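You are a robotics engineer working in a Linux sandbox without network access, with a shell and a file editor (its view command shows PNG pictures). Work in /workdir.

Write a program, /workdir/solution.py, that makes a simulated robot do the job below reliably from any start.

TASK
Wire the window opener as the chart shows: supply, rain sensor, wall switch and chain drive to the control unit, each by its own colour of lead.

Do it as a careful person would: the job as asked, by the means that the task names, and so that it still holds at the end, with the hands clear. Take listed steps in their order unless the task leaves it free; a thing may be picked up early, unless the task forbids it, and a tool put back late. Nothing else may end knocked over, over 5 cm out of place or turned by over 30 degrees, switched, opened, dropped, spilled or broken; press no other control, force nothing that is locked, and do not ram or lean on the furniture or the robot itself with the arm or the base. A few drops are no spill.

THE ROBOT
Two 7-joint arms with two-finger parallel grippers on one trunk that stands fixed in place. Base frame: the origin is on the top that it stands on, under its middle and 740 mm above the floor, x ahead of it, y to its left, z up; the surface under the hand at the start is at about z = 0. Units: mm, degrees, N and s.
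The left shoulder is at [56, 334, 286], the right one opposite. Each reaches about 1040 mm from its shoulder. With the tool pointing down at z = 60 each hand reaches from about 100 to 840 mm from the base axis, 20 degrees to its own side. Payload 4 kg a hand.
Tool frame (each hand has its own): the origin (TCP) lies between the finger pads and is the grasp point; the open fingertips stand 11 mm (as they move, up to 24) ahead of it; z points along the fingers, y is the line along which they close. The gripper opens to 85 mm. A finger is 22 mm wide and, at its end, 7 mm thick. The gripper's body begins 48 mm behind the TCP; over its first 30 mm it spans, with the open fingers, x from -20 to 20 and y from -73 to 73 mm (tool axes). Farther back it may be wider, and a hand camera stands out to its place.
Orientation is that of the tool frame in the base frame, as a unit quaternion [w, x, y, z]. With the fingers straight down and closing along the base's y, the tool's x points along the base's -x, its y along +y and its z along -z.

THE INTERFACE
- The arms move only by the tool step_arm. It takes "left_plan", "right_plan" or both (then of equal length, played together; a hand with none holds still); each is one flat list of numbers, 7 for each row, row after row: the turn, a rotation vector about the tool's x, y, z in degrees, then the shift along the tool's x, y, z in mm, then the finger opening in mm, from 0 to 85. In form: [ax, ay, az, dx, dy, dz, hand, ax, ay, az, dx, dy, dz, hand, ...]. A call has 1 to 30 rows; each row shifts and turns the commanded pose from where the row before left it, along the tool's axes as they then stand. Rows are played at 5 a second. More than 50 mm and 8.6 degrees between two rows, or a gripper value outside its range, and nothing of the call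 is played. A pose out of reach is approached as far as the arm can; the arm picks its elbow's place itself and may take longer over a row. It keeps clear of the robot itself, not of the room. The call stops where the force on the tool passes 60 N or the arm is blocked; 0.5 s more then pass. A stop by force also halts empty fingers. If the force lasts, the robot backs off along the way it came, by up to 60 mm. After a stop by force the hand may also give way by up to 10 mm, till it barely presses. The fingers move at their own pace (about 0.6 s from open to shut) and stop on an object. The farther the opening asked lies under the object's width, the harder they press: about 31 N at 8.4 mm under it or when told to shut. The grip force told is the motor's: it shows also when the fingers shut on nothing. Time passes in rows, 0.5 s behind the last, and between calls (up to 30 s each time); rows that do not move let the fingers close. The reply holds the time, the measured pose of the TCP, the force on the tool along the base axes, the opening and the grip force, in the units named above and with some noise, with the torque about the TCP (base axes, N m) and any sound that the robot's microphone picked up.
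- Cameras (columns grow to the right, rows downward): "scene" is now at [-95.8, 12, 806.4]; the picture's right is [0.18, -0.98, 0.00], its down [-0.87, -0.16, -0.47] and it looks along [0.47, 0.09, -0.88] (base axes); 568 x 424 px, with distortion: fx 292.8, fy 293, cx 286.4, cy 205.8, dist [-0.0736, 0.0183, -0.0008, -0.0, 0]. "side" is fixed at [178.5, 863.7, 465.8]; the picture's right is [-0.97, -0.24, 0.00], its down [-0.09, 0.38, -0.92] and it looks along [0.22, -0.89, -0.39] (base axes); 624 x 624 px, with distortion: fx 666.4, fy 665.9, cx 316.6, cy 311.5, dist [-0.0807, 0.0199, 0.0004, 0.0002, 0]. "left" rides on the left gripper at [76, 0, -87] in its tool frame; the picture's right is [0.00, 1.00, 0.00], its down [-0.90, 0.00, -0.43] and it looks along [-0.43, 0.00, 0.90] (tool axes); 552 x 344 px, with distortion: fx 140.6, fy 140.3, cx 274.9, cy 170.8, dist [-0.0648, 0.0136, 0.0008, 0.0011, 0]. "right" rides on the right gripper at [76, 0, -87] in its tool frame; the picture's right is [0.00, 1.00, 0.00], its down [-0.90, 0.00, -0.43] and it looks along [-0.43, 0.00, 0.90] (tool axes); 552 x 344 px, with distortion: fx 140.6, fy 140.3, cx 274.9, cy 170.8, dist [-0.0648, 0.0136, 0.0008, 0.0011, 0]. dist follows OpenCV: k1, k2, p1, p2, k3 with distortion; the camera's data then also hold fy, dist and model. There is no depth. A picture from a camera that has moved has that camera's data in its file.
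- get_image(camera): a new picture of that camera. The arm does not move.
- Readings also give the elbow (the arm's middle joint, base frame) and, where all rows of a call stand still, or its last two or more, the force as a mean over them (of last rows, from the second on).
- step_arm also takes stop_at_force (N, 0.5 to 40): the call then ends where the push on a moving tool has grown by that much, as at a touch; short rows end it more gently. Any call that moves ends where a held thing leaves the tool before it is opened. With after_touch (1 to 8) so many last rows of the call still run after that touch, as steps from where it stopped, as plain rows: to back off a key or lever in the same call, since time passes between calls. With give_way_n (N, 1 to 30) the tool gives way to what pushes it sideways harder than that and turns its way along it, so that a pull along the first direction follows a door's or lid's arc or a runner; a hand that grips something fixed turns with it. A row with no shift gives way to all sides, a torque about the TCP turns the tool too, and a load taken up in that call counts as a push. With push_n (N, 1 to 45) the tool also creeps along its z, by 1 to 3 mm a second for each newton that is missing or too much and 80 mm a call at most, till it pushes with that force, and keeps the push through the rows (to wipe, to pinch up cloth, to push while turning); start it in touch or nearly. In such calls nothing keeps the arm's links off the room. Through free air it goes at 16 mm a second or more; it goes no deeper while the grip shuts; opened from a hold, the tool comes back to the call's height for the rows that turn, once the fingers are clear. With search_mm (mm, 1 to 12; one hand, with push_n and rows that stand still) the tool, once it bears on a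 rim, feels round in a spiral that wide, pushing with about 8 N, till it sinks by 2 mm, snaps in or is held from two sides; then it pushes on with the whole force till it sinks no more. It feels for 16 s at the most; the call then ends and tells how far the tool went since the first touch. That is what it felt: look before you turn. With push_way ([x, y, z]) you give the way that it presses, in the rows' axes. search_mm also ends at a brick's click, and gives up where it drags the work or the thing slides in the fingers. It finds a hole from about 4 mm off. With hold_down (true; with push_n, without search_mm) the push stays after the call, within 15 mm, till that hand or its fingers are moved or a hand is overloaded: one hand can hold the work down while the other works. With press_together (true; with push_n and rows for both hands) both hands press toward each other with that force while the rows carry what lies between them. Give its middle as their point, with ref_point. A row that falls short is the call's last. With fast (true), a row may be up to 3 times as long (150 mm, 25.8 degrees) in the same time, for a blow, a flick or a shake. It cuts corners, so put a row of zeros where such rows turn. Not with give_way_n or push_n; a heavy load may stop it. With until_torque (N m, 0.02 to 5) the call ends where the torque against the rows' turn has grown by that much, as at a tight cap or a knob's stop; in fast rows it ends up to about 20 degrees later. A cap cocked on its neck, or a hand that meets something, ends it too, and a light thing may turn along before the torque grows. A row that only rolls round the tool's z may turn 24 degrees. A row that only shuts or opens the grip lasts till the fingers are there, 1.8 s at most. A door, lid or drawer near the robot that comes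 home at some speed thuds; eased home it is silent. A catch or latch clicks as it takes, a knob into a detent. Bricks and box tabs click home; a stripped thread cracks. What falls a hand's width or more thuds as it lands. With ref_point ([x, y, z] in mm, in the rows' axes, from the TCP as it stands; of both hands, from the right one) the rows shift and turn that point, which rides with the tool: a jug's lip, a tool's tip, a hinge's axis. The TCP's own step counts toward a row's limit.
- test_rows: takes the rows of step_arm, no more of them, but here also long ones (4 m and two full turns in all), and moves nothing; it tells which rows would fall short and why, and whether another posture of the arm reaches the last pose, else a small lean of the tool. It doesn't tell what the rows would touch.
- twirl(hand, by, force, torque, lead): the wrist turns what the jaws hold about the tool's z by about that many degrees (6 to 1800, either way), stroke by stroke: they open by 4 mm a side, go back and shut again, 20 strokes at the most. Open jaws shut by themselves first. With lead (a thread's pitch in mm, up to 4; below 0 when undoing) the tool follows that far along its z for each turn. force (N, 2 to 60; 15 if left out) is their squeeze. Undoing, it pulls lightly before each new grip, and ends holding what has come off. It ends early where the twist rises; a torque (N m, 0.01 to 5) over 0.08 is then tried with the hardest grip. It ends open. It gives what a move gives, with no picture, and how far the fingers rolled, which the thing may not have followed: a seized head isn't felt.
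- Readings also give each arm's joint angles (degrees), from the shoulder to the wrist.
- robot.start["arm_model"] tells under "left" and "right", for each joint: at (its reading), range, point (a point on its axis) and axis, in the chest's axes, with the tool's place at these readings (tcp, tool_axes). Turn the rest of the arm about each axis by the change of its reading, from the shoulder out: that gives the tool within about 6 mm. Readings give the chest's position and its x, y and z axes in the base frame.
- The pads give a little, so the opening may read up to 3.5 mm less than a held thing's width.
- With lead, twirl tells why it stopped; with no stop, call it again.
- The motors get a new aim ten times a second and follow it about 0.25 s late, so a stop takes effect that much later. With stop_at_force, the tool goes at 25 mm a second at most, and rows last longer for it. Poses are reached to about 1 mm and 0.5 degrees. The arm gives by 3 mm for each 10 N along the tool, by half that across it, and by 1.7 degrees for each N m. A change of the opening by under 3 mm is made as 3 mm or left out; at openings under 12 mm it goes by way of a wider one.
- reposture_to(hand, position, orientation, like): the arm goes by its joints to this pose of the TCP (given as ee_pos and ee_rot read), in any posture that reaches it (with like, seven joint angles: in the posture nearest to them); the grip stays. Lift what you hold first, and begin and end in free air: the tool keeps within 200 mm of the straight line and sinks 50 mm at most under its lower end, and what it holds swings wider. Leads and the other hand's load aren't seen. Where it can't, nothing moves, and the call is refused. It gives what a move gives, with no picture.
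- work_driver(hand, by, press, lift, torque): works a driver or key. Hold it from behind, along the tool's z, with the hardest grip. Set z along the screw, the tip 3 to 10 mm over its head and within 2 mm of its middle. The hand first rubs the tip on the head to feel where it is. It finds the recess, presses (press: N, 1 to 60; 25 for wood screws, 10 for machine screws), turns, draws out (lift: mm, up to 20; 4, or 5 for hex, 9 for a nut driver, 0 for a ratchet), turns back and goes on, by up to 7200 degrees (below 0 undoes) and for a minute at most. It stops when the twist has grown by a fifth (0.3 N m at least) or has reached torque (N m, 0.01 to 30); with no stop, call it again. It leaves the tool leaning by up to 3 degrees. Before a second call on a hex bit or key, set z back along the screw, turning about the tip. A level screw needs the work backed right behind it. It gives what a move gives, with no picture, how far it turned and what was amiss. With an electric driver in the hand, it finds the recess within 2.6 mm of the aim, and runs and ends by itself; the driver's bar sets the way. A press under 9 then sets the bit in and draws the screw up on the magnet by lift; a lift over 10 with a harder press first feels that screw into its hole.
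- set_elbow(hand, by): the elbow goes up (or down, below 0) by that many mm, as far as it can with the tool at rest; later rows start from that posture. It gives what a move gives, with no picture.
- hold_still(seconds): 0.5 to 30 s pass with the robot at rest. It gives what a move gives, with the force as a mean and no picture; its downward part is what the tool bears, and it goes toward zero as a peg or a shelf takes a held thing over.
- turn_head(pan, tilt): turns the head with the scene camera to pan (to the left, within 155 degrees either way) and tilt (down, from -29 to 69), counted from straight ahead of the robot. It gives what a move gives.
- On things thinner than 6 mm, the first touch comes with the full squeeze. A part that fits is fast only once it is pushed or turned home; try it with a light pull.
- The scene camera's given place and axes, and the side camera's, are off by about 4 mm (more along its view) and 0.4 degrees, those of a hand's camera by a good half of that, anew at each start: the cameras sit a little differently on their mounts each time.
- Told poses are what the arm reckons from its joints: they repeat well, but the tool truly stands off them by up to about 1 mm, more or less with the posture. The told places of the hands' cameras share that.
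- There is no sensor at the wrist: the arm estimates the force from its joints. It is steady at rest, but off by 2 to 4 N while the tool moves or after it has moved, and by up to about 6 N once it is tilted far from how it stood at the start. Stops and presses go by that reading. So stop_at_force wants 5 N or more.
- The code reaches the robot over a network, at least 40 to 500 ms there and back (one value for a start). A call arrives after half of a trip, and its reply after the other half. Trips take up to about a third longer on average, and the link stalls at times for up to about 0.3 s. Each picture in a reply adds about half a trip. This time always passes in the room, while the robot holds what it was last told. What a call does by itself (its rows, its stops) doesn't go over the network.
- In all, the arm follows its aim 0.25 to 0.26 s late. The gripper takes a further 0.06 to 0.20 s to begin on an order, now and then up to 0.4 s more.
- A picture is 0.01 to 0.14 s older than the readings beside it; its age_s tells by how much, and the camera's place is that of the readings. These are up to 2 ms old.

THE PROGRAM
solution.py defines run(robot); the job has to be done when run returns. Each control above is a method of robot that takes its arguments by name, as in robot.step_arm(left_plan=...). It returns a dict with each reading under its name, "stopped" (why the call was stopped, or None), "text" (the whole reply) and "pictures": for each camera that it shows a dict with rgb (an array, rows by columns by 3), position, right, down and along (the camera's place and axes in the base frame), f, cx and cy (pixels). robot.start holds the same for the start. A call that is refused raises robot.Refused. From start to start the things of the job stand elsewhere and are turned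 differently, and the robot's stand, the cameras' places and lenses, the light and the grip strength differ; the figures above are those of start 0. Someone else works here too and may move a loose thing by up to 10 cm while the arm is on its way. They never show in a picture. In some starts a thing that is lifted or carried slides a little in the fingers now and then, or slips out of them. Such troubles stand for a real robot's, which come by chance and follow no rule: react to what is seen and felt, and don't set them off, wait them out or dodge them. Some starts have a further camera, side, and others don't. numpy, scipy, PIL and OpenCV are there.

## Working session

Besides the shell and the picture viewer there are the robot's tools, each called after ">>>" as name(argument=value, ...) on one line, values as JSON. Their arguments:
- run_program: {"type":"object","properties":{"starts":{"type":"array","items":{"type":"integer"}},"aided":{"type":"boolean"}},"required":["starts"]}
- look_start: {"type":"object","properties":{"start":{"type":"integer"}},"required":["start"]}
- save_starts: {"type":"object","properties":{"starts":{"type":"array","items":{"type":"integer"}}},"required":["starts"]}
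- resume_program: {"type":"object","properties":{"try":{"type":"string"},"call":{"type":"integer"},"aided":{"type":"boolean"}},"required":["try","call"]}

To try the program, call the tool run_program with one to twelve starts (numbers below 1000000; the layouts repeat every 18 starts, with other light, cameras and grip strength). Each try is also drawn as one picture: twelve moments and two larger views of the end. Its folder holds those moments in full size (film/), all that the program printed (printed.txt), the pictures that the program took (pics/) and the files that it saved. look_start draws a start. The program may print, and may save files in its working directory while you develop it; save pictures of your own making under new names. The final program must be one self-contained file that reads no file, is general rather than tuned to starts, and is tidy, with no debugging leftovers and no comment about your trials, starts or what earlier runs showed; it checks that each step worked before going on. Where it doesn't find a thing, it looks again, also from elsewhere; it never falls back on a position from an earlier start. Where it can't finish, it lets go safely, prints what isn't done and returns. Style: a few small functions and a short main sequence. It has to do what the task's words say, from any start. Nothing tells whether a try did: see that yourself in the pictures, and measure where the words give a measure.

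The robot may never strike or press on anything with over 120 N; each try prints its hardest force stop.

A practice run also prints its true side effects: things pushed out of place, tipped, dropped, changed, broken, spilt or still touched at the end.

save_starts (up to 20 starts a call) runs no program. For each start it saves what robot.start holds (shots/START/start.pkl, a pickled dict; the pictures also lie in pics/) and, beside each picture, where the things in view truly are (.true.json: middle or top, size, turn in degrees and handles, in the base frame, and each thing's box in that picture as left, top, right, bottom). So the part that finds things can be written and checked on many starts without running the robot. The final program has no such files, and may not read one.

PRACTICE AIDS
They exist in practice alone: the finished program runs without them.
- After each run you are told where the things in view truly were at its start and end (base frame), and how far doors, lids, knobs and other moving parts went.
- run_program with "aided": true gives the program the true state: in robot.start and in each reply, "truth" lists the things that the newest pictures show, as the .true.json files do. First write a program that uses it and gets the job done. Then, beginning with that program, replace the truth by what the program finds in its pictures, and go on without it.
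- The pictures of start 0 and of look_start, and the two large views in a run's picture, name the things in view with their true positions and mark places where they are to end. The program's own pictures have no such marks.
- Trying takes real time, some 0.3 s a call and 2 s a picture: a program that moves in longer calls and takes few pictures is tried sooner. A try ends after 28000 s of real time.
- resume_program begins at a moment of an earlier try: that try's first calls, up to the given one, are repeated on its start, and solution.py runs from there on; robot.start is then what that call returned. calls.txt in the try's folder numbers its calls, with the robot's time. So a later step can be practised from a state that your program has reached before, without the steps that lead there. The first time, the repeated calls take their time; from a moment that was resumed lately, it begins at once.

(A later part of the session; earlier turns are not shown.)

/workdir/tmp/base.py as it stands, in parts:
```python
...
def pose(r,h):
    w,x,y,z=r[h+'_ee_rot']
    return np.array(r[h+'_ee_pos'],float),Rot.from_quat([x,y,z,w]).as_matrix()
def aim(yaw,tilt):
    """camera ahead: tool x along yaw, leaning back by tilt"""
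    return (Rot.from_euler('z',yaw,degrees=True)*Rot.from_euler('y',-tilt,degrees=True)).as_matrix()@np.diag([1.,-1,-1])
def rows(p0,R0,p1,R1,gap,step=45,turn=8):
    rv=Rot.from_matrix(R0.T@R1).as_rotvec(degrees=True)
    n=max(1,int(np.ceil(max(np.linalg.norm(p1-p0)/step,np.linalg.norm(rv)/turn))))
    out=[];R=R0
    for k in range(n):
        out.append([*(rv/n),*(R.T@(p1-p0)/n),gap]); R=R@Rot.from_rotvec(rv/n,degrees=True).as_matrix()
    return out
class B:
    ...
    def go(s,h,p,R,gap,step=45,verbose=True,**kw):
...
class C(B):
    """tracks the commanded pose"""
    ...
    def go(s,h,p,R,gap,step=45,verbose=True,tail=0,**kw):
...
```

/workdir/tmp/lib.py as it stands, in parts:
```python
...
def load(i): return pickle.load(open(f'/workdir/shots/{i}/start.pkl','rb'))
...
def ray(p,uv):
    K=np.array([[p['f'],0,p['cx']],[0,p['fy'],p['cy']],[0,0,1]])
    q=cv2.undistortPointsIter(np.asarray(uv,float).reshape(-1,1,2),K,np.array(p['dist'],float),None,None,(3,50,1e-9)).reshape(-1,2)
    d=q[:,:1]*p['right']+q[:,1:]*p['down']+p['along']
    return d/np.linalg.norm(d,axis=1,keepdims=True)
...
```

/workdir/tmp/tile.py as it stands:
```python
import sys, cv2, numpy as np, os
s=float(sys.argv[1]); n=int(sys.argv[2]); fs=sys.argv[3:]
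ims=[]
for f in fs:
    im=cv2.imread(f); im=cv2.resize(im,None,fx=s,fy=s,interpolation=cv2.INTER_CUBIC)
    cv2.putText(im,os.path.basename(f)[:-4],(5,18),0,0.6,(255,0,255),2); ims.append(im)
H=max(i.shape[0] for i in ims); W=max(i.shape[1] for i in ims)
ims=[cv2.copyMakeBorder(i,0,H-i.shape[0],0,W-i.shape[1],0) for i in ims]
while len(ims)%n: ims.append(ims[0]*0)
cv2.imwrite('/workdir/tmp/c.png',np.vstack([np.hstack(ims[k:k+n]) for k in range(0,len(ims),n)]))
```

View /workdir/tmp/c.png

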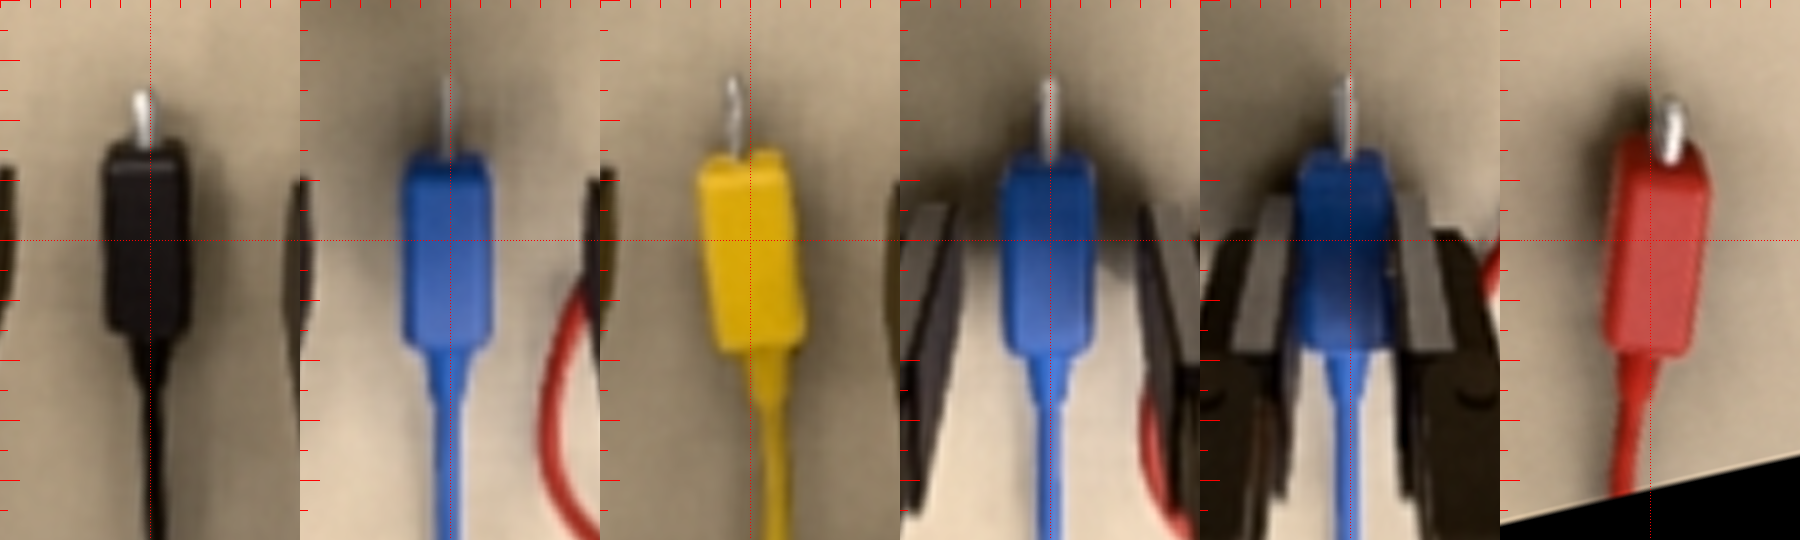

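```bash
cd /workdir/tmp; python3 - <<'E'
from lib import *
d=load(2)['pictures']; sc,sd=d['scene'],d['side']
k=568/640
def tri(a,ua,b,ub):
    A=[];B=[]
    for p,u in ((a,ua),(b,ub)):
        r=ray(p,u)[0]; M=np.eye(3)-np.outer(r,r); A.append(M); B.append(M@p['position'])
    return np.linalg.lstsq(np.vstack(A),np.concatenate(B),rcond=None)[0].round()
print(sd['position'])
print('top left',tri(sc,np.array([1521-1280,57])*k,sd,[1493-1248,7]))
print('top right',tri(sc,np.array([1669-1280,55])*k,sd,[1755-1248,37]))
print('bottom left',tri(sc,np.array([1535-1280,157])*k,sd,[1499-1248,166]))
for u in ([1437-1280,143],[1767-1280,143],[1361-1280,381],[1839-1280,368]):
    r=ray(sc,np.array(u)*k)[0]; print('table',(sc['position']-r*sc['position'][2]/r[2]).round())
E
cd /workdir; cat /workdir/tmp/base.py - > /workdir/solution.py <<'E'
def run(robot):
    b=C(robot); h='right'
    rs=rows(*b.cmd[h],np.array([800,50,60.]),aim(90,10),30)
    r=robot.test_rows(right_plan=[float(v) for x in rs for v in x]); print({k:v for k,v in r.items() if k!='pictures'})
    rs=rows(*b.cmd[h],np.array([500,-50,60.]),aim(90,10),30)
    r=robot.test_rows(right_plan=[float(v) for x in rs for v in x]); print({k:v for k,v in r.items() if k!='pictures'})
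    b.go('left',[410,200,430],aim(180,0),30); print(b.last['left_joint angles'])
    r=robot.reposture_to(hand='left',position=[410,200,430],orientation=[0,float(np.cos(np.radians(-10))),float(np.sin(np.radians(-10))),0],like=[20,12,0,75,0,95,0]); print(r['text'])
    b.last=r; b.cmd['left']=pose(r,'left')
    b.go(h,[400,-480,400],aim(180,0),30); print(b.last['right_joint angles'])
    r=robot.reposture_to(hand='right',position=[400,-480,400],orientation=[0,float(np.cos(np.radians(-10))),float(np.sin(np.radians(-10))),0],like=[-20,12,0,75,0,95,0]); print(r['text'])
    b.last=r; b.cmd['right']=pose(r,'right')
    r=robot.turn_head(pan=-5,tilt=58); print(list(r['pictures']))
    robot.get_image(camera='scene')
    for p,yaw in (([400,-100,150],60),([265,30,80],90),([500,30,80],90),([650,30,80],90)):
        b.go(h,p,aim(yaw,10),30); print(b.last['right_joint angles']); robot.get_image(camera='side')
    b.go(h,[820,30,80],Rot.from_euler('y',-25,degrees=True).as_matrix()@aim(90,20),30); print(b.last['right_joint angles']); robot.get_image(camera='side')
E
```

```text
[-31.5 -33.8 957.8]
top left [671. 195. 410.]
top right [ 689. -204.  399.]
bottom left [599. 206. 113.]
table [811. 668.   0.]
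table [ 774. -712.    0.]
table [-75. 643.   0.]
table [ -77. -644.    0.]
```

>>> run_program(starts=[5])

```text
start 5: the program ran to its end; ended at 39 s after 18 calls; force stops 0; side effects: none; picture: runs/007_start5/film.png
truly, at the start (base frame, mm): red lead middle [315.0, -225.0, 3.0]; red plug middle [434.0, -166.0, 8.0], turned 34.0 degrees; red plug middle [405.0, -127.0, 8.0], turned 39.0 degrees; blue lead middle [399.0, -5.0, 3.0]; blue plug middle [533.0, -28.0, 8.0], turned 18.0 degrees; blue plug middle [532.0, 20.0, 8.0], turned -9.0 degrees; yellow lead middle [769.0, 16.0, 3.0]; yellow plug middle [651.0, -48.0, 8.0], turned 18.0 degrees; yellow plug middle [635.0, -3.0, 8.0], turned 23.0 degrees; black lead middle [722.0, -117.0, 3.0]; black plug middle [602.0, -175.0, 8.0], turned -5.0 degrees; black plug middle [589.0, -129.0, 8.0], turned 19.0 degrees
truly, at the end (base frame, mm): red lead middle [315.0, -225.0, 3.0]; red plug middle [434.0, -166.0, 8.0], turned 34.0 degrees; red plug middle [405.0, -127.0, 8.0], turned 39.0 degrees; blue lead middle [399.0, -5.0, 3.0]; blue plug middle [533.0, -28.0, 8.0], turned 18.0 degrees; blue plug middle [532.0, 20.0, 8.0], turned -9.0 degrees; yellow lead middle [769.0, 16.0, 3.0]; yellow plug middle [651.0, -48.0, 8.0], turned 18.0 degrees; yellow plug middle [635.0, -3.0, 8.0], turned 23.0 degrees; black lead middle [722.0, -117.0, 3.0]; black plug middle [602.0, -175.0, 8.0], turned -5.0 degrees; black plug middle [589.0, -129.0, 8.0], turned 19.0 degrees; tape roll middle [1070.0, 320.0, 20.0], turned 0.0 degrees
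)'}
{'stopped': None, 'text': 'every row is in reach', 'every row is in reach': ''}
go left [410. 200. 430.] err [-0.3 -0.4  0. ] [-0.1  0.1 -0. ] F [-0.9, -0.5, -0.6] 30.0 2.1 []
[-9.3, 11.4, -38.4, 73.7, 7.2, 97.4, 152.4]
t: 10.6
left_ee_pos: [410.0, 199.8, 430.4]
left_ee_rot: [0.001, 0.985, -0.173, 0.0]
left_ft_force: [-0.4, -1.4, 0.1]
left_ft_torque: [0.39, 0.12, -0.03]
left_finger_gap: 30.0
left_gripper_force: 0.0
left_joint angles: [18.7, 8.5, -1.7, 74.6, 0.1, 96.9, -0.5]
left_elbow: [119.7, 315.1, 701.9]
right_ee_pos: [429.2, -163.4, 321.0]
right_ee_rot: [-0.001, 0.0, 1.0, 0.0]
right_ft_force: [0.0, -0.4, -0.1]
right_ft_torque: [0.05, 0.02, 0.0]
right_finger_gap: 85.3
right_gripper_force: 0.1
right_joint angles: [-8.7, 18.7, -45.3, 87.3, 13.4, 79.7, 142.5]
right_elbow: [188.1, -357.0, 685.9]
chest position: [-0.2, 0.0, 285.8]
chest axes: [[1.0, 0.0, 0.0], [0.0, 1.0, 0.0], [0.0, 0.0, 1.0]]
head pan, tilt: [-21.5, 47.6]
go right [ 400. -480.  400.] err [-0.1  0.7 -0.3] [ 0.1 -0.  -0. ] F [1.5, 0.6, -0.3] 30.5 14.0 []
[-77.0, 26.6, -86.1, 79.5, 26.9, 97.6, 175.3]
t: 24.2
left_ee_pos: [410.0, 199.8, 430.4]
left_ee_rot: [0.001, 0.985, -0.173, 0.0]
left_ft_force: [-0.5, -1.3, 0.0]
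left_ft_torque: [0.37, 0.1, -0.06]
left_finger_gap: 30.0
left_gripper_force: 0.0
left_joint angles: [18.7, 8.5, -1.7, 74.6, 0.1, 96.9, -0.4]
left_elbow: [119.7, 315.1, 701.9]
right_ee_pos: [399.6, -480.2, 400.1]
right_ee_rot: [0.0, 0.985, -0.174, 0.0]
right_ft_force: [-0.1, 0.2, -0.4]
right_ft_torque: [-0.05, -0.06, 0.05]
right_finger_gap: 30.5
right_gripper_force: 0.0
right_joint angles: [-24.8, 7.8, -0.8, 81.0, 0.1, 91.2, 4.0]
right_elbow: [109.8, -359.0, 702.9]
chest position: [-0.2, 0.0, 285.8]
chest axes: [[1.0, 0.0, 0.0], [0.0, 1.0, 0.0], [0.0, 0.0, 1.0]]
head pan, tilt: [-21.5, 47.6]
[]
go right [ 400. -100.  150.] err [-0.5  1.  -0.9] [0.  0.1 0. ] F [0.6, -0.1, -0.1] 30.5 28.9 []
[10.7, 22.6, -25.7, 115.3, 9.1, 35.4, 19.2]
go right [265.  30.  80.] err [-0.4 -0.4 -0.9] [-0.1  0.1 -0.3] F [1.1, 0.3, 0.0] 30.5 31.0 []
[37.2, 32.2, -25.9, 119.1, 21.0, 23.9, 13.0]
go right [500.  30.  80.] err [-0.3  0.1  0. ] [-0.1  0.1 -0.1] F [0.7, -0.8, -0.3] 30.5 33.9 []
[17.4, 48.8, -30.9, 84.9, 20.7, 46.0, 38.7]
go right [650.  30.  80.] err [0.9 0.8 1.1] [-0.1  0.3 -0.1] F [0.8, 1.0, 0.0] 30.5 36.4 []
[17.2, 64.4, -30.7, 47.5, 20.2, 67.2, 52.7]
go right [820.  30.  80.] err [-0.4  1.1  0.9] [-0.   0.1 -0.2] F [0.9, -0.6, 0.4] 30.5 38.3 []
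[13.0, 70.8, -31.0, 40.4, 24.5, 42.9, 64.6]
```

```bash
cd /workdir; R=$(ls -d runs/* | tail -1); cut -c1-700 $R/printed.txt | grep -v 'ft_\|gripper\|chest\|finger_gap'; python3 tmp/tile.py 1 3 $(ls $R/pics/*png | grep -v 000_)
```

```text
{'stopped': None, 'text': 'right hand would fall short: row 10, 11, 12 (row 10: joint 4 at its end (1 is at the shoulder); short by 31.0 mm and 5.0 degrees; no clear posture reaches the last pose from here; it does with the tool turned by [21.0, -21.0, -4.0] degrees about the base axes)', 'right hand would fall short': 'row 10, 11, 12 (row 10: joint 4 at its end (1 is at the shoulder); short by 31.0 mm and 5.0 degrees; no clear posture reaches the last pose from here; it does with the tool turned by [21.0, -21.0, -4.0] degrees about the base axes)'}
{'stopped': None, 'text': 'every row is in reach', 'every row is in reach': ''}
go left [410. 200. 430.] err [-0.3 -0.4  0. ] [-0.1  0.1 -0. ] F [-0.9, -0.5, -0.6] 30.0 2.1 []
[-9.3, 11.4, -38.4, 73.7, 7.2, 97.4, 152.4]
t: 10.6
right_ee_pos: [429.2, -163.4, 321.0]
right_ee_rot: [-0.001, 0.0, 1.0, 0.0]
right_joint angles: [-8.7, 18.7, -45.3, 87.3, 13.4, 79.7, 142.5]
right_elbow: [188.1, -357.0, 685.9]
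head pan, tilt: [-21.5, 47.6]
go right [ 400. -480.  400.] err [-0.1  0.7 -0.3] [ 0.1 -0.  -0. ] F [1.5, 0.6, -0.3] 30.5 14.0 []
[-77.0, 26.6, -86.1, 79.5, 26.9, 97.6, 175.3]
t: 24.2
right_ee_pos: [399.6, -480.2, 400.1]
right_ee_rot: [0.0, 0.985, -0.174, 0.0]
right_joint angles: [-24.8, 7.8, -0.8, 81.0, 0.1, 91.2, 4.0]
right_elbow: [109.8, -359.0, 702.9]
head pan, tilt: [-21.5, 47.6]
[]
go right [ 400. -100.  150.] err [-0.5  1.  -0.9] [0.  0.1 0. ] F [0.6, -0.1, -0.1] 30.5 28.9 []
[10.7, 22.6, -25.7, 115.3, 9.1, 35.4, 19.2]
go right [265.  30.  80.] err [-0.4 -0.4 -0.9] [-0.1  0.1 -0.3] F [1.1, 0.3, 0.0] 30.5 31.0 []
[37.2, 32.2, -25.9, 119.1, 21.0, 23.9, 13.0]
go right [500.  30.  80.] err [-0.3  0.1  0. ] [-0.1  0.1 -0.1] F [0.7, -0.8, -0.3] 30.5 33.9 []
[17.4, 48.8, -30.9, 84.9, 20.7, 46.0, 38.7]
go right [650.  30.  80.] err [0.9 0.8 1.1] [-0.1  0.3 -0.1] F [0.8, 1.0, 0.0] 30.5 36.4 []
[17.2, 64.4, -30.7, 47.5, 20.2, 67.2, 52.7]
go right [820.  30.  80.] err [-0.4  1.1  0.9] [-0.   0.1 -0.2] F [0.9, -0.6, 0.4] 30.5 38.3 []
[13.0, 70.8, -31.0, 40.4, 24.5, 42.9, 64.6]
```

View /workdir/tmp/c.png

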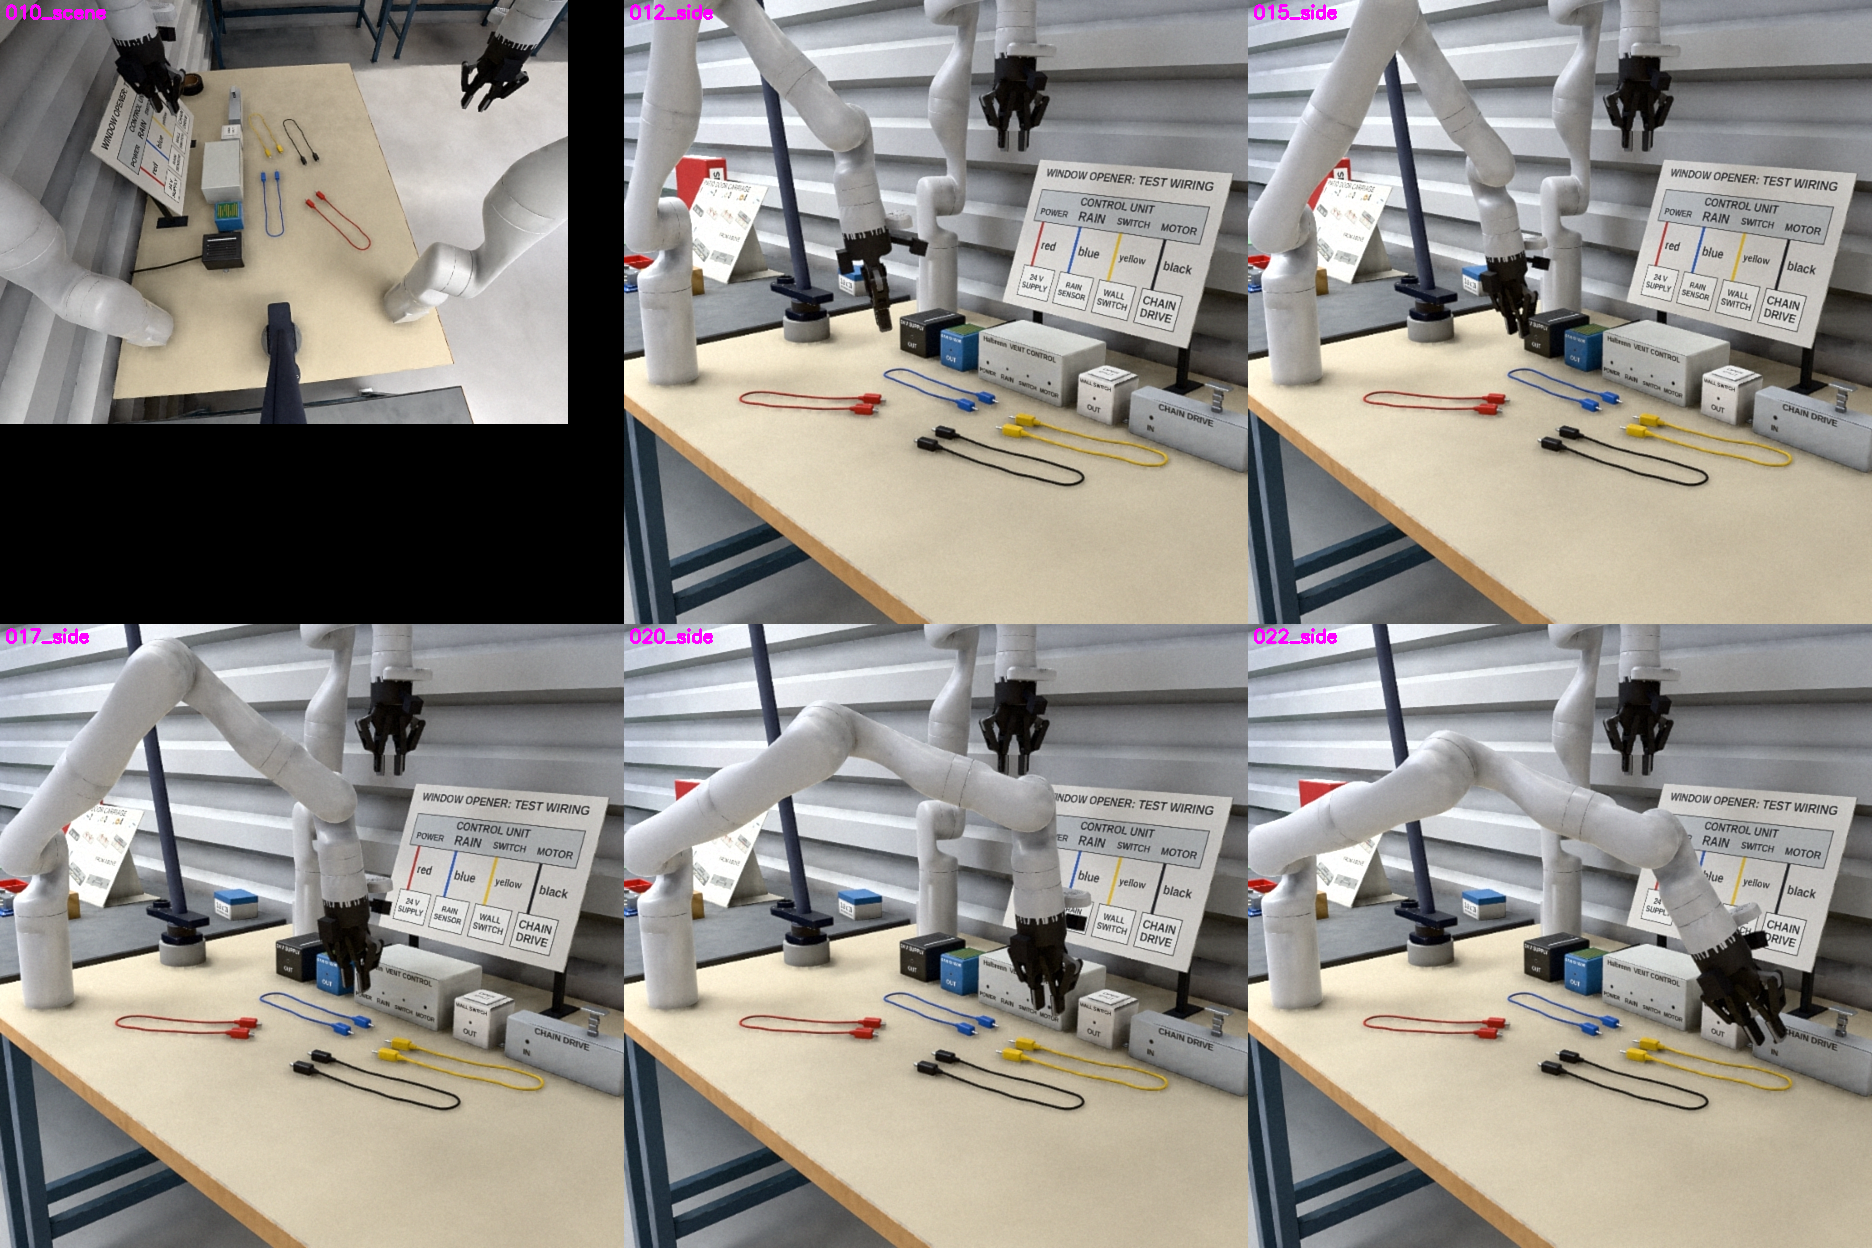

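```bash
cd /workdir; ls; ls tmp runs; cat tmp/lib.py; cat tmp/base.py; cat tmp/r3.py
```

```text
pics
runs
shots
solution.py
start0
tmp
runs:
003_start0
004_start0
005_start0
006_start0
007_start5

tmp:
base.py
c.png
crop.py
lib.py
m0.png
m1.png
m2.png
mont.py
mont2.py
r1.py
r2.py
r3.py
r4.py
r5.py
s0.png
s1.png
s2.png
tile.py
import pickle, json, numpy as np, cv2
def load(i): return pickle.load(open(f'/workdir/shots/{i}/start.pkl','rb'))
def loadpic(path):
    p=json.load(open(path.replace('.png','.json')))
    p={k:(np.array(v,float) if isinstance(v,list) else v) for k,v in p.items()}
    p['rgb']=cv2.imread(path)[...,::-1].copy(); return p
def project(p,X):
    X=np.asarray(X,float)-p['position']
    z=X@p['along']; x=X@p['right']/z; y=X@p['down']/z
    k1,k2,p1,p2,k3=p['dist']; r=x*x+y*y; g=1+k1*r+k2*r*r+k3*r**3
    xd=x*g+2*p1*x*y+p2*(r+2*x*x); yd=y*g+p1*(r+2*y*y)+2*p2*x*y
    return np.stack([p['f']*xd+p['cx'],p['fy']*yd+p['cy']],-1)
def ray(p,uv):
    K=np.array([[p['f'],0,p['cx']],[0,p['fy'],p['cy']],[0,0,1]])
    q=cv2.undistortPointsIter(np.asarray(uv,float).reshape(-1,1,2),K,np.array(p['dist'],float),None,None,(3,50,1e-9)).reshape(-1,2)
    d=q[:,:1]*p['right']+q[:,1:]*p['down']+p['along']
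    return d/np.linalg.norm(d,axis=1,keepdims=True)
def rect(p,o,a,b,w,h,interp=cv2.INTER_CUBIC):
    u,v=np.meshgrid(np.arange(w),np.arange(h))
    X=np.asarray(o,float)+u[...,None]*np.asarray(a,float)+v[...,None]*np.asarray(b,float)
    m=project(p,X).astype(np.float32)
    return cv2.remap(p['rgb'],m[...,0],m[...,1],interp)
import numpy as np, cv2, pickle, time
from scipy.spatial.transform import Rotation as Rot, Slerp
def pose(r,h):
    w,x,y,z=r[h+'_ee_rot']
    return np.array(r[h+'_ee_pos'],float),Rot.from_quat([x,y,z,w]).as_matrix()
def aim(yaw,tilt):
    """camera ahead: tool x along yaw, leaning back by tilt"""
    return (Rot.from_euler('z',yaw,degrees=True)*Rot.from_euler('y',-tilt,degrees=True)).as_matrix()@np.diag([1.,-1,-1])
def rows(p0,R0,p1,R1,gap,step=45,turn=8):
    rv=Rot.from_matrix(R0.T@R1).as_rotvec(degrees=True)
    n=max(1,int(np.ceil(max(np.linalg.norm(p1-p0)/step,np.linalg.norm(rv)/turn))))
    out=[];R=R0
    for k in range(n):
        out.append([*(rv/n),*(R.T@(p1-p0)/n),gap]); R=R@Rot.from_rotvec(rv/n,degrees=True).as_matrix()
    return out
class B:
    def __init__(s,robot): s.r=robot; s.last=robot.start
    def go(s,h,p,R,gap,step=45,verbose=True,**kw):
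        p=np.array(p,float)
        rs=rows(*pose(s.last,h),p,R,gap,step)
        for i in range(0,len(rs),30):
            t=time.time()
            s.last=s.r.step_arm(**{h+'_plan':[float(v) for r in rs[i:i+30] for v in r]},**kw)
        p1,R1=pose(s.last,h)
        if verbose: print('go',h,p.round(1),'err',(p1-p).round(1),np.round(Rot.from_matrix(R.T@R1).as_rotvec(degrees=True),1),s.last[h+'_joint angles'],s.last[h+'_ft_force'],s.last[h+'_finger_gap'],s.last['stopped'],list(s.last['pictures']),s.last['t'])
        return s.last
def plugs(r,col=''):
    return [(t['name'],t['centre'],t.get('yaw'),t.get('tilt')) for t in r.get('truth',[]) if 'plug' in t['name'] and col in t['name']]
class C(B):
    """tracks the commanded pose"""
    def __init__(s,robot):
        s.r=robot; s.last=robot.start; s.cmd={h:pose(s.last,h) for h in ('left','right')}
    def go(s,h,p,R,gap,step=45,verbose=True,tail=0,**kw):
        p=np.array(p,float)
        rs=rows(*s.cmd[h],p,R,gap,step)+[[0]*6+[gap]]*tail
        for i in range(0,len(rs),30):
            s.last=s.r.step_arm(**{h+'_plan':[float(v) for r in rs[i:i+30] for v in r]},**kw)
        p1,R1=pose(s.last,h)
        s.cmd[h]=(p1,R1) if s.last['stopped'] or 'push_n' in kw else (p,R)
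        if verbose: print('go',h,p.round(1),'err',(p1-p).round(1),np.round(Rot.from_matrix(R.T@R1).as_rotvec(degrees=True),1),'F',s.last[h+'_ft_force'],s.last[h+'_finger_gap'],s.last['t'],extra(s.last))
        return s.last
def extra(r):
    return [l for l in r['text'].split('\n') if not l.startswith(('left_','right_','chest','head','t:','left joints','right joints'))]
from lib import *
import glob
from scipy.optimize import least_squares
from scipy.spatial.transform import Rotation as Rot
np.set_printoptions(precision=2,suppress=True,linewidth=200)
fs=sorted(glob.glob('/workdir/runs/004_start0/pics/*_left.png'))[1:26]
P=[loadpic(f) for f in fs]
S=np.array([[439.5,y,37.3] for y in (348,234,136,88,40,-8,-102,-208)],float)
obs=[]
tiles=[]
for k,p in enumerate(P):
    row=[]
    for j,s in enumerate(S):
        im=rect(p,s+[0,10,10],[0,-.25,0],[0,0,-.25],81,81)
        row.append(im.copy())
        g=im.astype(np.float32).sum(2)
        if j==0 or g.min()==0 or np.median(g)<150 or (g<0.3*np.median(g)).mean()>0.12: continue
        d=cv2.GaussianBlur(g,(0,0),14)-cv2.GaussianBlur(g,(0,0),5)
        y,x=np.unravel_index(np.argmax(d[20:61,20:61]),(41,41)); y+=20;x+=20
        if d[y,x]<0.03*np.median(g) or max(abs(x-40),abs(y-40))>15: continue
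        w=np.clip(d[y-10:y+11,x-10:x+11]-d[y,x]*.5,0,None); yy,xx=np.mgrid[y-10:y+11,x-10:x+11]
        x,y=(w*xx).sum()/w.sum(),(w*yy).sum()/w.sum()
        X=s+[0,10-x*.25,10-y*.25]
        obs.append((k,j,project(p,X)))
        cv2.drawMarker(row[-1],(round(x),round(y)),(255,0,0),0,8)
    tiles.append(np.vstack(row))
cv2.imwrite('c.png',np.hstack(tiles)[...,::-1])
def cam(p,c):
    A=np.stack([p['right'],p['down'],p['along']],1); q=dict(p)
    q['position']=p['position']+A@c[:3]; B=A@Rot.from_rotvec(c[3:6],degrees=True).as_matrix()
    q['right'],q['down'],q['along']=B.T; return q
for cal in (0,1):
    def res(x):
        c=x[24:]*cal; X=x[:24].reshape(8,3)
        return np.concatenate([project(cam(P[k],c),X[j])-uv for k,j,uv in obs]+[x[24:27]/2*.3,x[27:]/.25*.3,(X-S).ravel()*1e-4])
    r=least_squares(res,np.r_[S.ravel(),np.zeros(6)],loss='soft_l1',f_scale=.3)
    print(r.x[:24].reshape(8,3),r.x[24:],np.median(abs(r.fun[:2*len(obs)])),len(obs))
```

```bash
cd /workdir; cat solution.py | tail -80; ls shots/0 shots/0/pics; cat shots/0/pics/000_scene.true.json | head -120; cat tmp/tile.py tmp/crop.py
```

```text
import numpy as np, cv2, pickle, time
from scipy.spatial.transform import Rotation as Rot, Slerp
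def pose(r,h):
    w,x,y,z=r[h+'_ee_rot']
    return np.array(r[h+'_ee_pos'],float),Rot.from_quat([x,y,z,w]).as_matrix()
def aim(yaw,tilt):
    """camera ahead: tool x along yaw, leaning back by tilt"""
    return (Rot.from_euler('z',yaw,degrees=True)*Rot.from_euler('y',-tilt,degrees=True)).as_matrix()@np.diag([1.,-1,-1])
def rows(p0,R0,p1,R1,gap,step=45,turn=8):
    rv=Rot.from_matrix(R0.T@R1).as_rotvec(degrees=True)
    n=max(1,int(np.ceil(max(np.linalg.norm(p1-p0)/step,np.linalg.norm(rv)/turn))))
    out=[];R=R0
    for k in range(n):
        out.append([*(rv/n),*(R.T@(p1-p0)/n),gap]); R=R@Rot.from_rotvec(rv/n,degrees=True).as_matrix()
    return out
class B:
    def __init__(s,robot): s.r=robot; s.last=robot.start
    def go(s,h,p,R,gap,step=45,verbose=True,**kw):
        p=np.array(p,float)
        rs=rows(*pose(s.last,h),p,R,gap,step)
        for i in range(0,len(rs),30):
            t=time.time()
            s.last=s.r.step_arm(**{h+'_plan':[float(v) for r in rs[i:i+30] for v in r]},**kw)
        p1,R1=pose(s.last,h)
        if verbose: print('go',h,p.round(1),'err',(p1-p).round(1),np.round(Rot.from_matrix(R.T@R1).as_rotvec(degrees=True),1),s.last[h+'_joint angles'],s.last[h+'_ft_force'],s.last[h+'_finger_gap'],s.last['stopped'],list(s.last['pictures']),s.last['t'])
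        return s.last
def plugs(r,col=''):
    return [(t['name'],t['centre'],t.get('yaw'),t.get('tilt')) for t in r.get('truth',[]) if 'plug' in t['name'] and col in t['name']]
class C(B):
    """tracks the commanded pose"""
    def __init__(s,robot):
        s.r=robot; s.last=robot.start; s.cmd={h:pose(s.last,h) for h in ('left','right')}
    def go(s,h,p,R,gap,step=45,verbose=True,tail=0,**kw):
        p=np.array(p,float)
        rs=rows(*s.cmd[h],p,R,gap,step)+[[0]*6+[gap]]*tail
        for i in range(0,len(rs),30):
            s.last=s.r.step_arm(**{h+'_plan':[float(v) for r in rs[i:i+30] for v in r]},**kw)
        p1,R1=pose(s.last,h)
        s.cmd[h]=(p1,R1) if s.last['stopped'] or 'push_n' in kw else (p,R)
        if verbose: print('go',h,p.round(1),'err',(p1-p).round(1),np.round(Rot.from_matrix(R.T@R1).as_rotvec(degrees=True),1),'F',s.last[h+'_ft_force'],s.last[h+'_finger_gap'],s.last['t'],extra(s.last))
        return s.last
def extra(r):
    return [l for l in r['text'].split('\n') if not l.startswith(('left_','right_','chest','head','t:','left joints','right joints'))]
def run(robot):
    b=C(robot); h='right'
    rs=rows(*b.cmd[h],np.array([800,50,60.]),aim(90,10),30)
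    r=robot.test_rows(right_plan=[float(v) for x in rs for v in x]); print({k:v for k,v in r.items() if k!='pictures'})
    rs=rows(*b.cmd[h],np.array([500,-50,60.]),aim(90,10),30)
    r=robot.test_rows(right_plan=[float(v) for x in rs for v in x]); print({k:v for k,v in r.items() if k!='pictures'})
    b.go('left',[410,200,430],aim(180,0),30); print(b.last['left_joint angles'])
    r=robot.reposture_to(hand='left',position=[410,200,430],orientation=[0,float(np.cos(np.radians(-10))),float(np.sin(np.radians(-10))),0],like=[20,12,0,75,0,95,0]); print(r['text'])
    b.last=r; b.cmd['left']=pose(r,'left')
    b.go(h,[400,-480,400],aim(180,0),30); print(b.last['right_joint angles'])
    r=robot.reposture_to(hand='right',position=[400,-480,400],orientation=[0,float(np.cos(np.radians(-10))),float(np.sin(np.radians(-10))),0],like=[-20,12,0,75,0,95,0]); print(r['text'])
    b.last=r; b.cmd['right']=pose(r,'right')
    r=robot.turn_head(pan=-5,tilt=58); print(list(r['pictures']))
    robot.get_image(camera='scene')
    for p,yaw in (([400,-100,150],60),([265,30,80],90),([500,30,80],90),([650,30,80],90)):
        b.go(h,p,aim(yaw,10),30); print(b.last['right_joint angles']); robot.get_image(camera='side')
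    b.go(h,[820,30,80],Rot.from_euler('y',-25,degrees=True).as_matrix()@aim(90,20),30); print(b.last['right_joint angles']); robot.get_image(camera='side')
shots/0:
pics
start.pkl

shots/0/pics:
000_left.json
000_left.png
000_left.true.json
000_right.json
000_right.png
000_right.true.json
000_scene.json
000_scene.png
000_scene.true.json
000_side.json
000_side.png
000_side.true.json
{"time_s": 0.0, "things": [{"name": "red lead", "centre": [286.0, 201.0, 3.0], "corners": [[309.0, 291.0, 2.0], [221.0, 115.0, 8.0], [263.0, 91.0, 8.0], [339.0, 275.0, 2.0]], "top_z": 8.0, "box": [221, 192, 281, 236]}, {"name": "red plug", "centre": [210.0, 95.0, 8.0], "size": [15.0, 15.0, 50.0], "yaw": 67.0, "tilt": 90, "foot_top_z": [0.0, 15.0], "box": [269, 235, 283, 246]}, {"name": "red plug", "centre": [251.0, 71.0, 8.0], "size": [15.0, 15.0, 50.0], "yaw": 65.0, "tilt": 90, "foot_top_z": [0.0, 15.0], "box": [280, 223, 294, 235]}, {"name": "blue lead", "centre": [382.0, 362.0, 3.0], "corners": [[401.0, 454.0, 2.0], [363.0, 454.0, 2.0], [359.0, 253.0, 8.0], [407.0, 254.0, 8.0]], "top_z": 8.0, "box": [178, 167, 240, 189]}, {"name": "blue plug", "centre": [359.0, 228.0, 8.0], "size": [15.0, 15.0, 54.0], "yaw": -72.0, "tilt": 90, "foot_top_z": [0.0, 15.0], "box": [236, 186, 253, 193]}, {"name": "blue plug", "centre": [407.0, 229.0, 8.0], "size": [15.0, 15.0, 54.0], "yaw": -99.0, "tilt": 90, "foot_top_z": [0.0, 15.0], "box": [240, 173, 256, 181]}, {"name": "yellow lead", "centre": [399.0, -51.0, 3.0], "corners": [[388.0, 64.0, 8.0], [347.0, 39.0, 8.0], [399.0, -144.0, 2.0], [433.0, -137.0, 2.0]], "top_z": 8.0, "box": [298, 186, 365, 203]}, {"name": "yellow plug", "centre": [334.0, 60.0, 8.0], "size": [15.0, 15.0, 54.0], "yaw": -76.0, "tilt": 90, "foot_top_z": [0.0, 15.0], "box": [287, 201, 304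, 209]}, {"name": "yellow plug", "centre": [375.0, 85.0, 8.0], "size": [15.0, 15.0, 54.0], "yaw": 30.0, "tilt": 90, "foot_top_z": [0.0, 15.0], "box": [282, 189, 298, 197]}, {"name": "black lead", "centre": [187.0, -174.0, 3.0], "corners": [[173.0, -64.0, 8.0], [160.0, -263.0, 2.0], [196.0, -266.0, 2.0], [221.0, -69.0, 8.0]], "top_z": 8.0, "box": [330, 246, 405, 283]}, {"name": "black plug", "centre": [176.0, -41.0, 8.0], "size": [15.0, 15.0, 50.0], "yaw": -116.0, "tilt": 90, "foot_top_z": [0.0, 15.0], "box": [313, 256, 330, 264]}, {"name": "black plug", "centre": [223.0, -46.0, 8.0], "size": [15.0, 15.0, 50.0], "yaw": -93.0, "tilt": 90, "foot_top_z": [0.0, 15.0], "box": [317, 241, 334, 249]}]}import sys, cv2, numpy as np, os
s=float(sys.argv[1]); n=int(sys.argv[2]); fs=sys.argv[3:]
ims=[]
for f in fs:
    im=cv2.imread(f); im=cv2.resize(im,None,fx=s,fy=s,interpolation=cv2.INTER_CUBIC)
    cv2.putText(im,os.path.basename(f)[:-4],(5,18),0,0.6,(255,0,255),2); ims.append(im)
H=max(i.shape[0] for i in ims); W=max(i.shape[1] for i in ims)
ims=[cv2.copyMakeBorder(i,0,H-i.shape[0],0,W-i.shape[1],0) for i in ims]
while len(ims)%n: ims.append(ims[0]*0)
cv2.imwrite('/workdir/tmp/c.png',np.vstack([np.hstack(ims[k:k+n]) for k in range(0,len(ims),n)]))
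import sys, cv2
f,x0,y0,x1,y1,s=sys.argv[1],*map(int,sys.argv[2:7])
im=cv2.imread(f)[y0:y1,x0:x1]
cv2.imwrite(sys.argv[7] if len(sys.argv)>7 else '/workdir/tmp/c.png',cv2.resize(im,None,fx=s,fy=s,interpolation=cv2.INTER_CUBIC))
```

View /workdir/start0/pics/000_side.png

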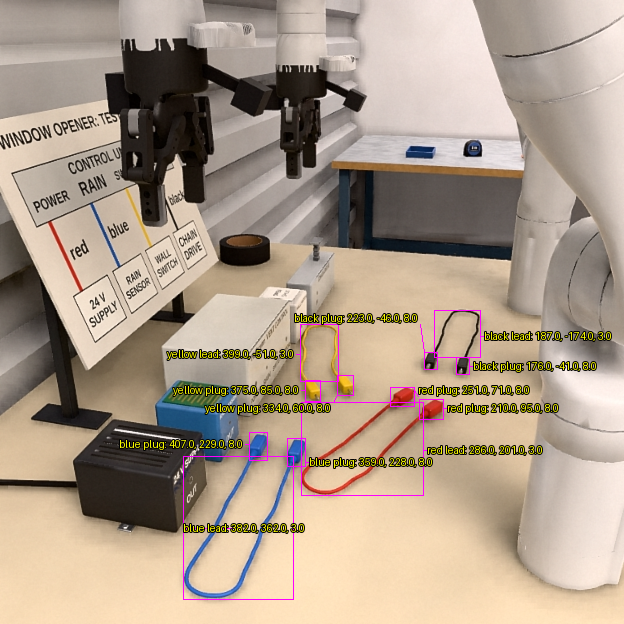

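```bash
cd /workdir; python3 tmp/tile.py 0.7 4 $(for i in 0 1 2 3 4 5 6 7 8 9 10 11 12 13 14 15 16 17; do echo shots/$i/pics/000_scene.png; done); python3 - <<'E'
import pickle
s=pickle.load(open('/workdir/shots/0/start.pkl','rb'))
print(s.keys()); print(s['arm_model']['left']); print({k:(v if k!='rgb' else v.shape) for k,v in s['pictures']['left'].items()})
E
```

```text
dict_keys(['stopped', 'text', 't', 'left_ee_pos', 'left_ee_rot', 'left_ft_force', 'left_ft_torque', 'left_finger_gap', 'left_gripper_force', 'left_joint angles', 'left_elbow', 'right_ee_pos', 'right_ee_rot', 'right_ft_force', 'right_ft_torque', 'right_finger_gap', 'right_gripper_force', 'right_joint angles', 'right_elbow', 'chest position', 'chest axes', 'head pan, tilt', 'pictures', 'arm_model'])
{'at': [-42.15, 30.66, -76.98, 88.2, 29.89, 84.94, 144.34], 'range': [[-175.0, 175.0], [-126.0, 126.0], [-175.0, 175.0], [2.0, 145.0], [-175.0, 175.0], [-117.0, 117.0], [-175.0, 175.0]], 'point': [[60.0, 330.0, -128.3], [56.4, 334.0, 0.0], [131.7, 410.7, 181.0], [208.2, 478.1, 365.1], [373.8, 352.3, 350.0], [459.4, 290.6, 340.7], [459.3, 290.3, 173.2]], 'axis': [[0.0, 0.0, -1.0], [-0.6711, 0.7413, 0.0], [0.3781, 0.3423, 0.8602], [0.4701, 0.7295, -0.4969], [0.8091, -0.5811, -0.0878], [0.5834, 0.8122, -0.0006], [-0.0001, -0.0006, -1.0]], 'slides': [False, False, False, False, False, False, False], 'tcp': [459.3, 290.3, 31.2], 'tool_axes': [[-1.0, 0.0005, 0.0001], [0.0005, 1.0, -0.0006], [-0.0001, -0.0006, -1.0]]}
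{'position': array([383.9, 290.1, 404.3]), 'right': array([-4.e-04,  1.e+00, -3.e-04]), 'down': array([9.023e-01, 5.000e-04, 4.310e-01]), 'along': array([ 4.310e-01, -1.000e-04, -9.023e-01]), 'f': 140.6, 'cx': 274.9, 'cy': 170.8, 'fy': 140.3, 'dist': array([-0.0648,  0.0136,  0.0008,  0.0011,  0.    ]), 'model': 'radial', 'age_s': 0.029, 'rgb': (344, 552, 3)}
```

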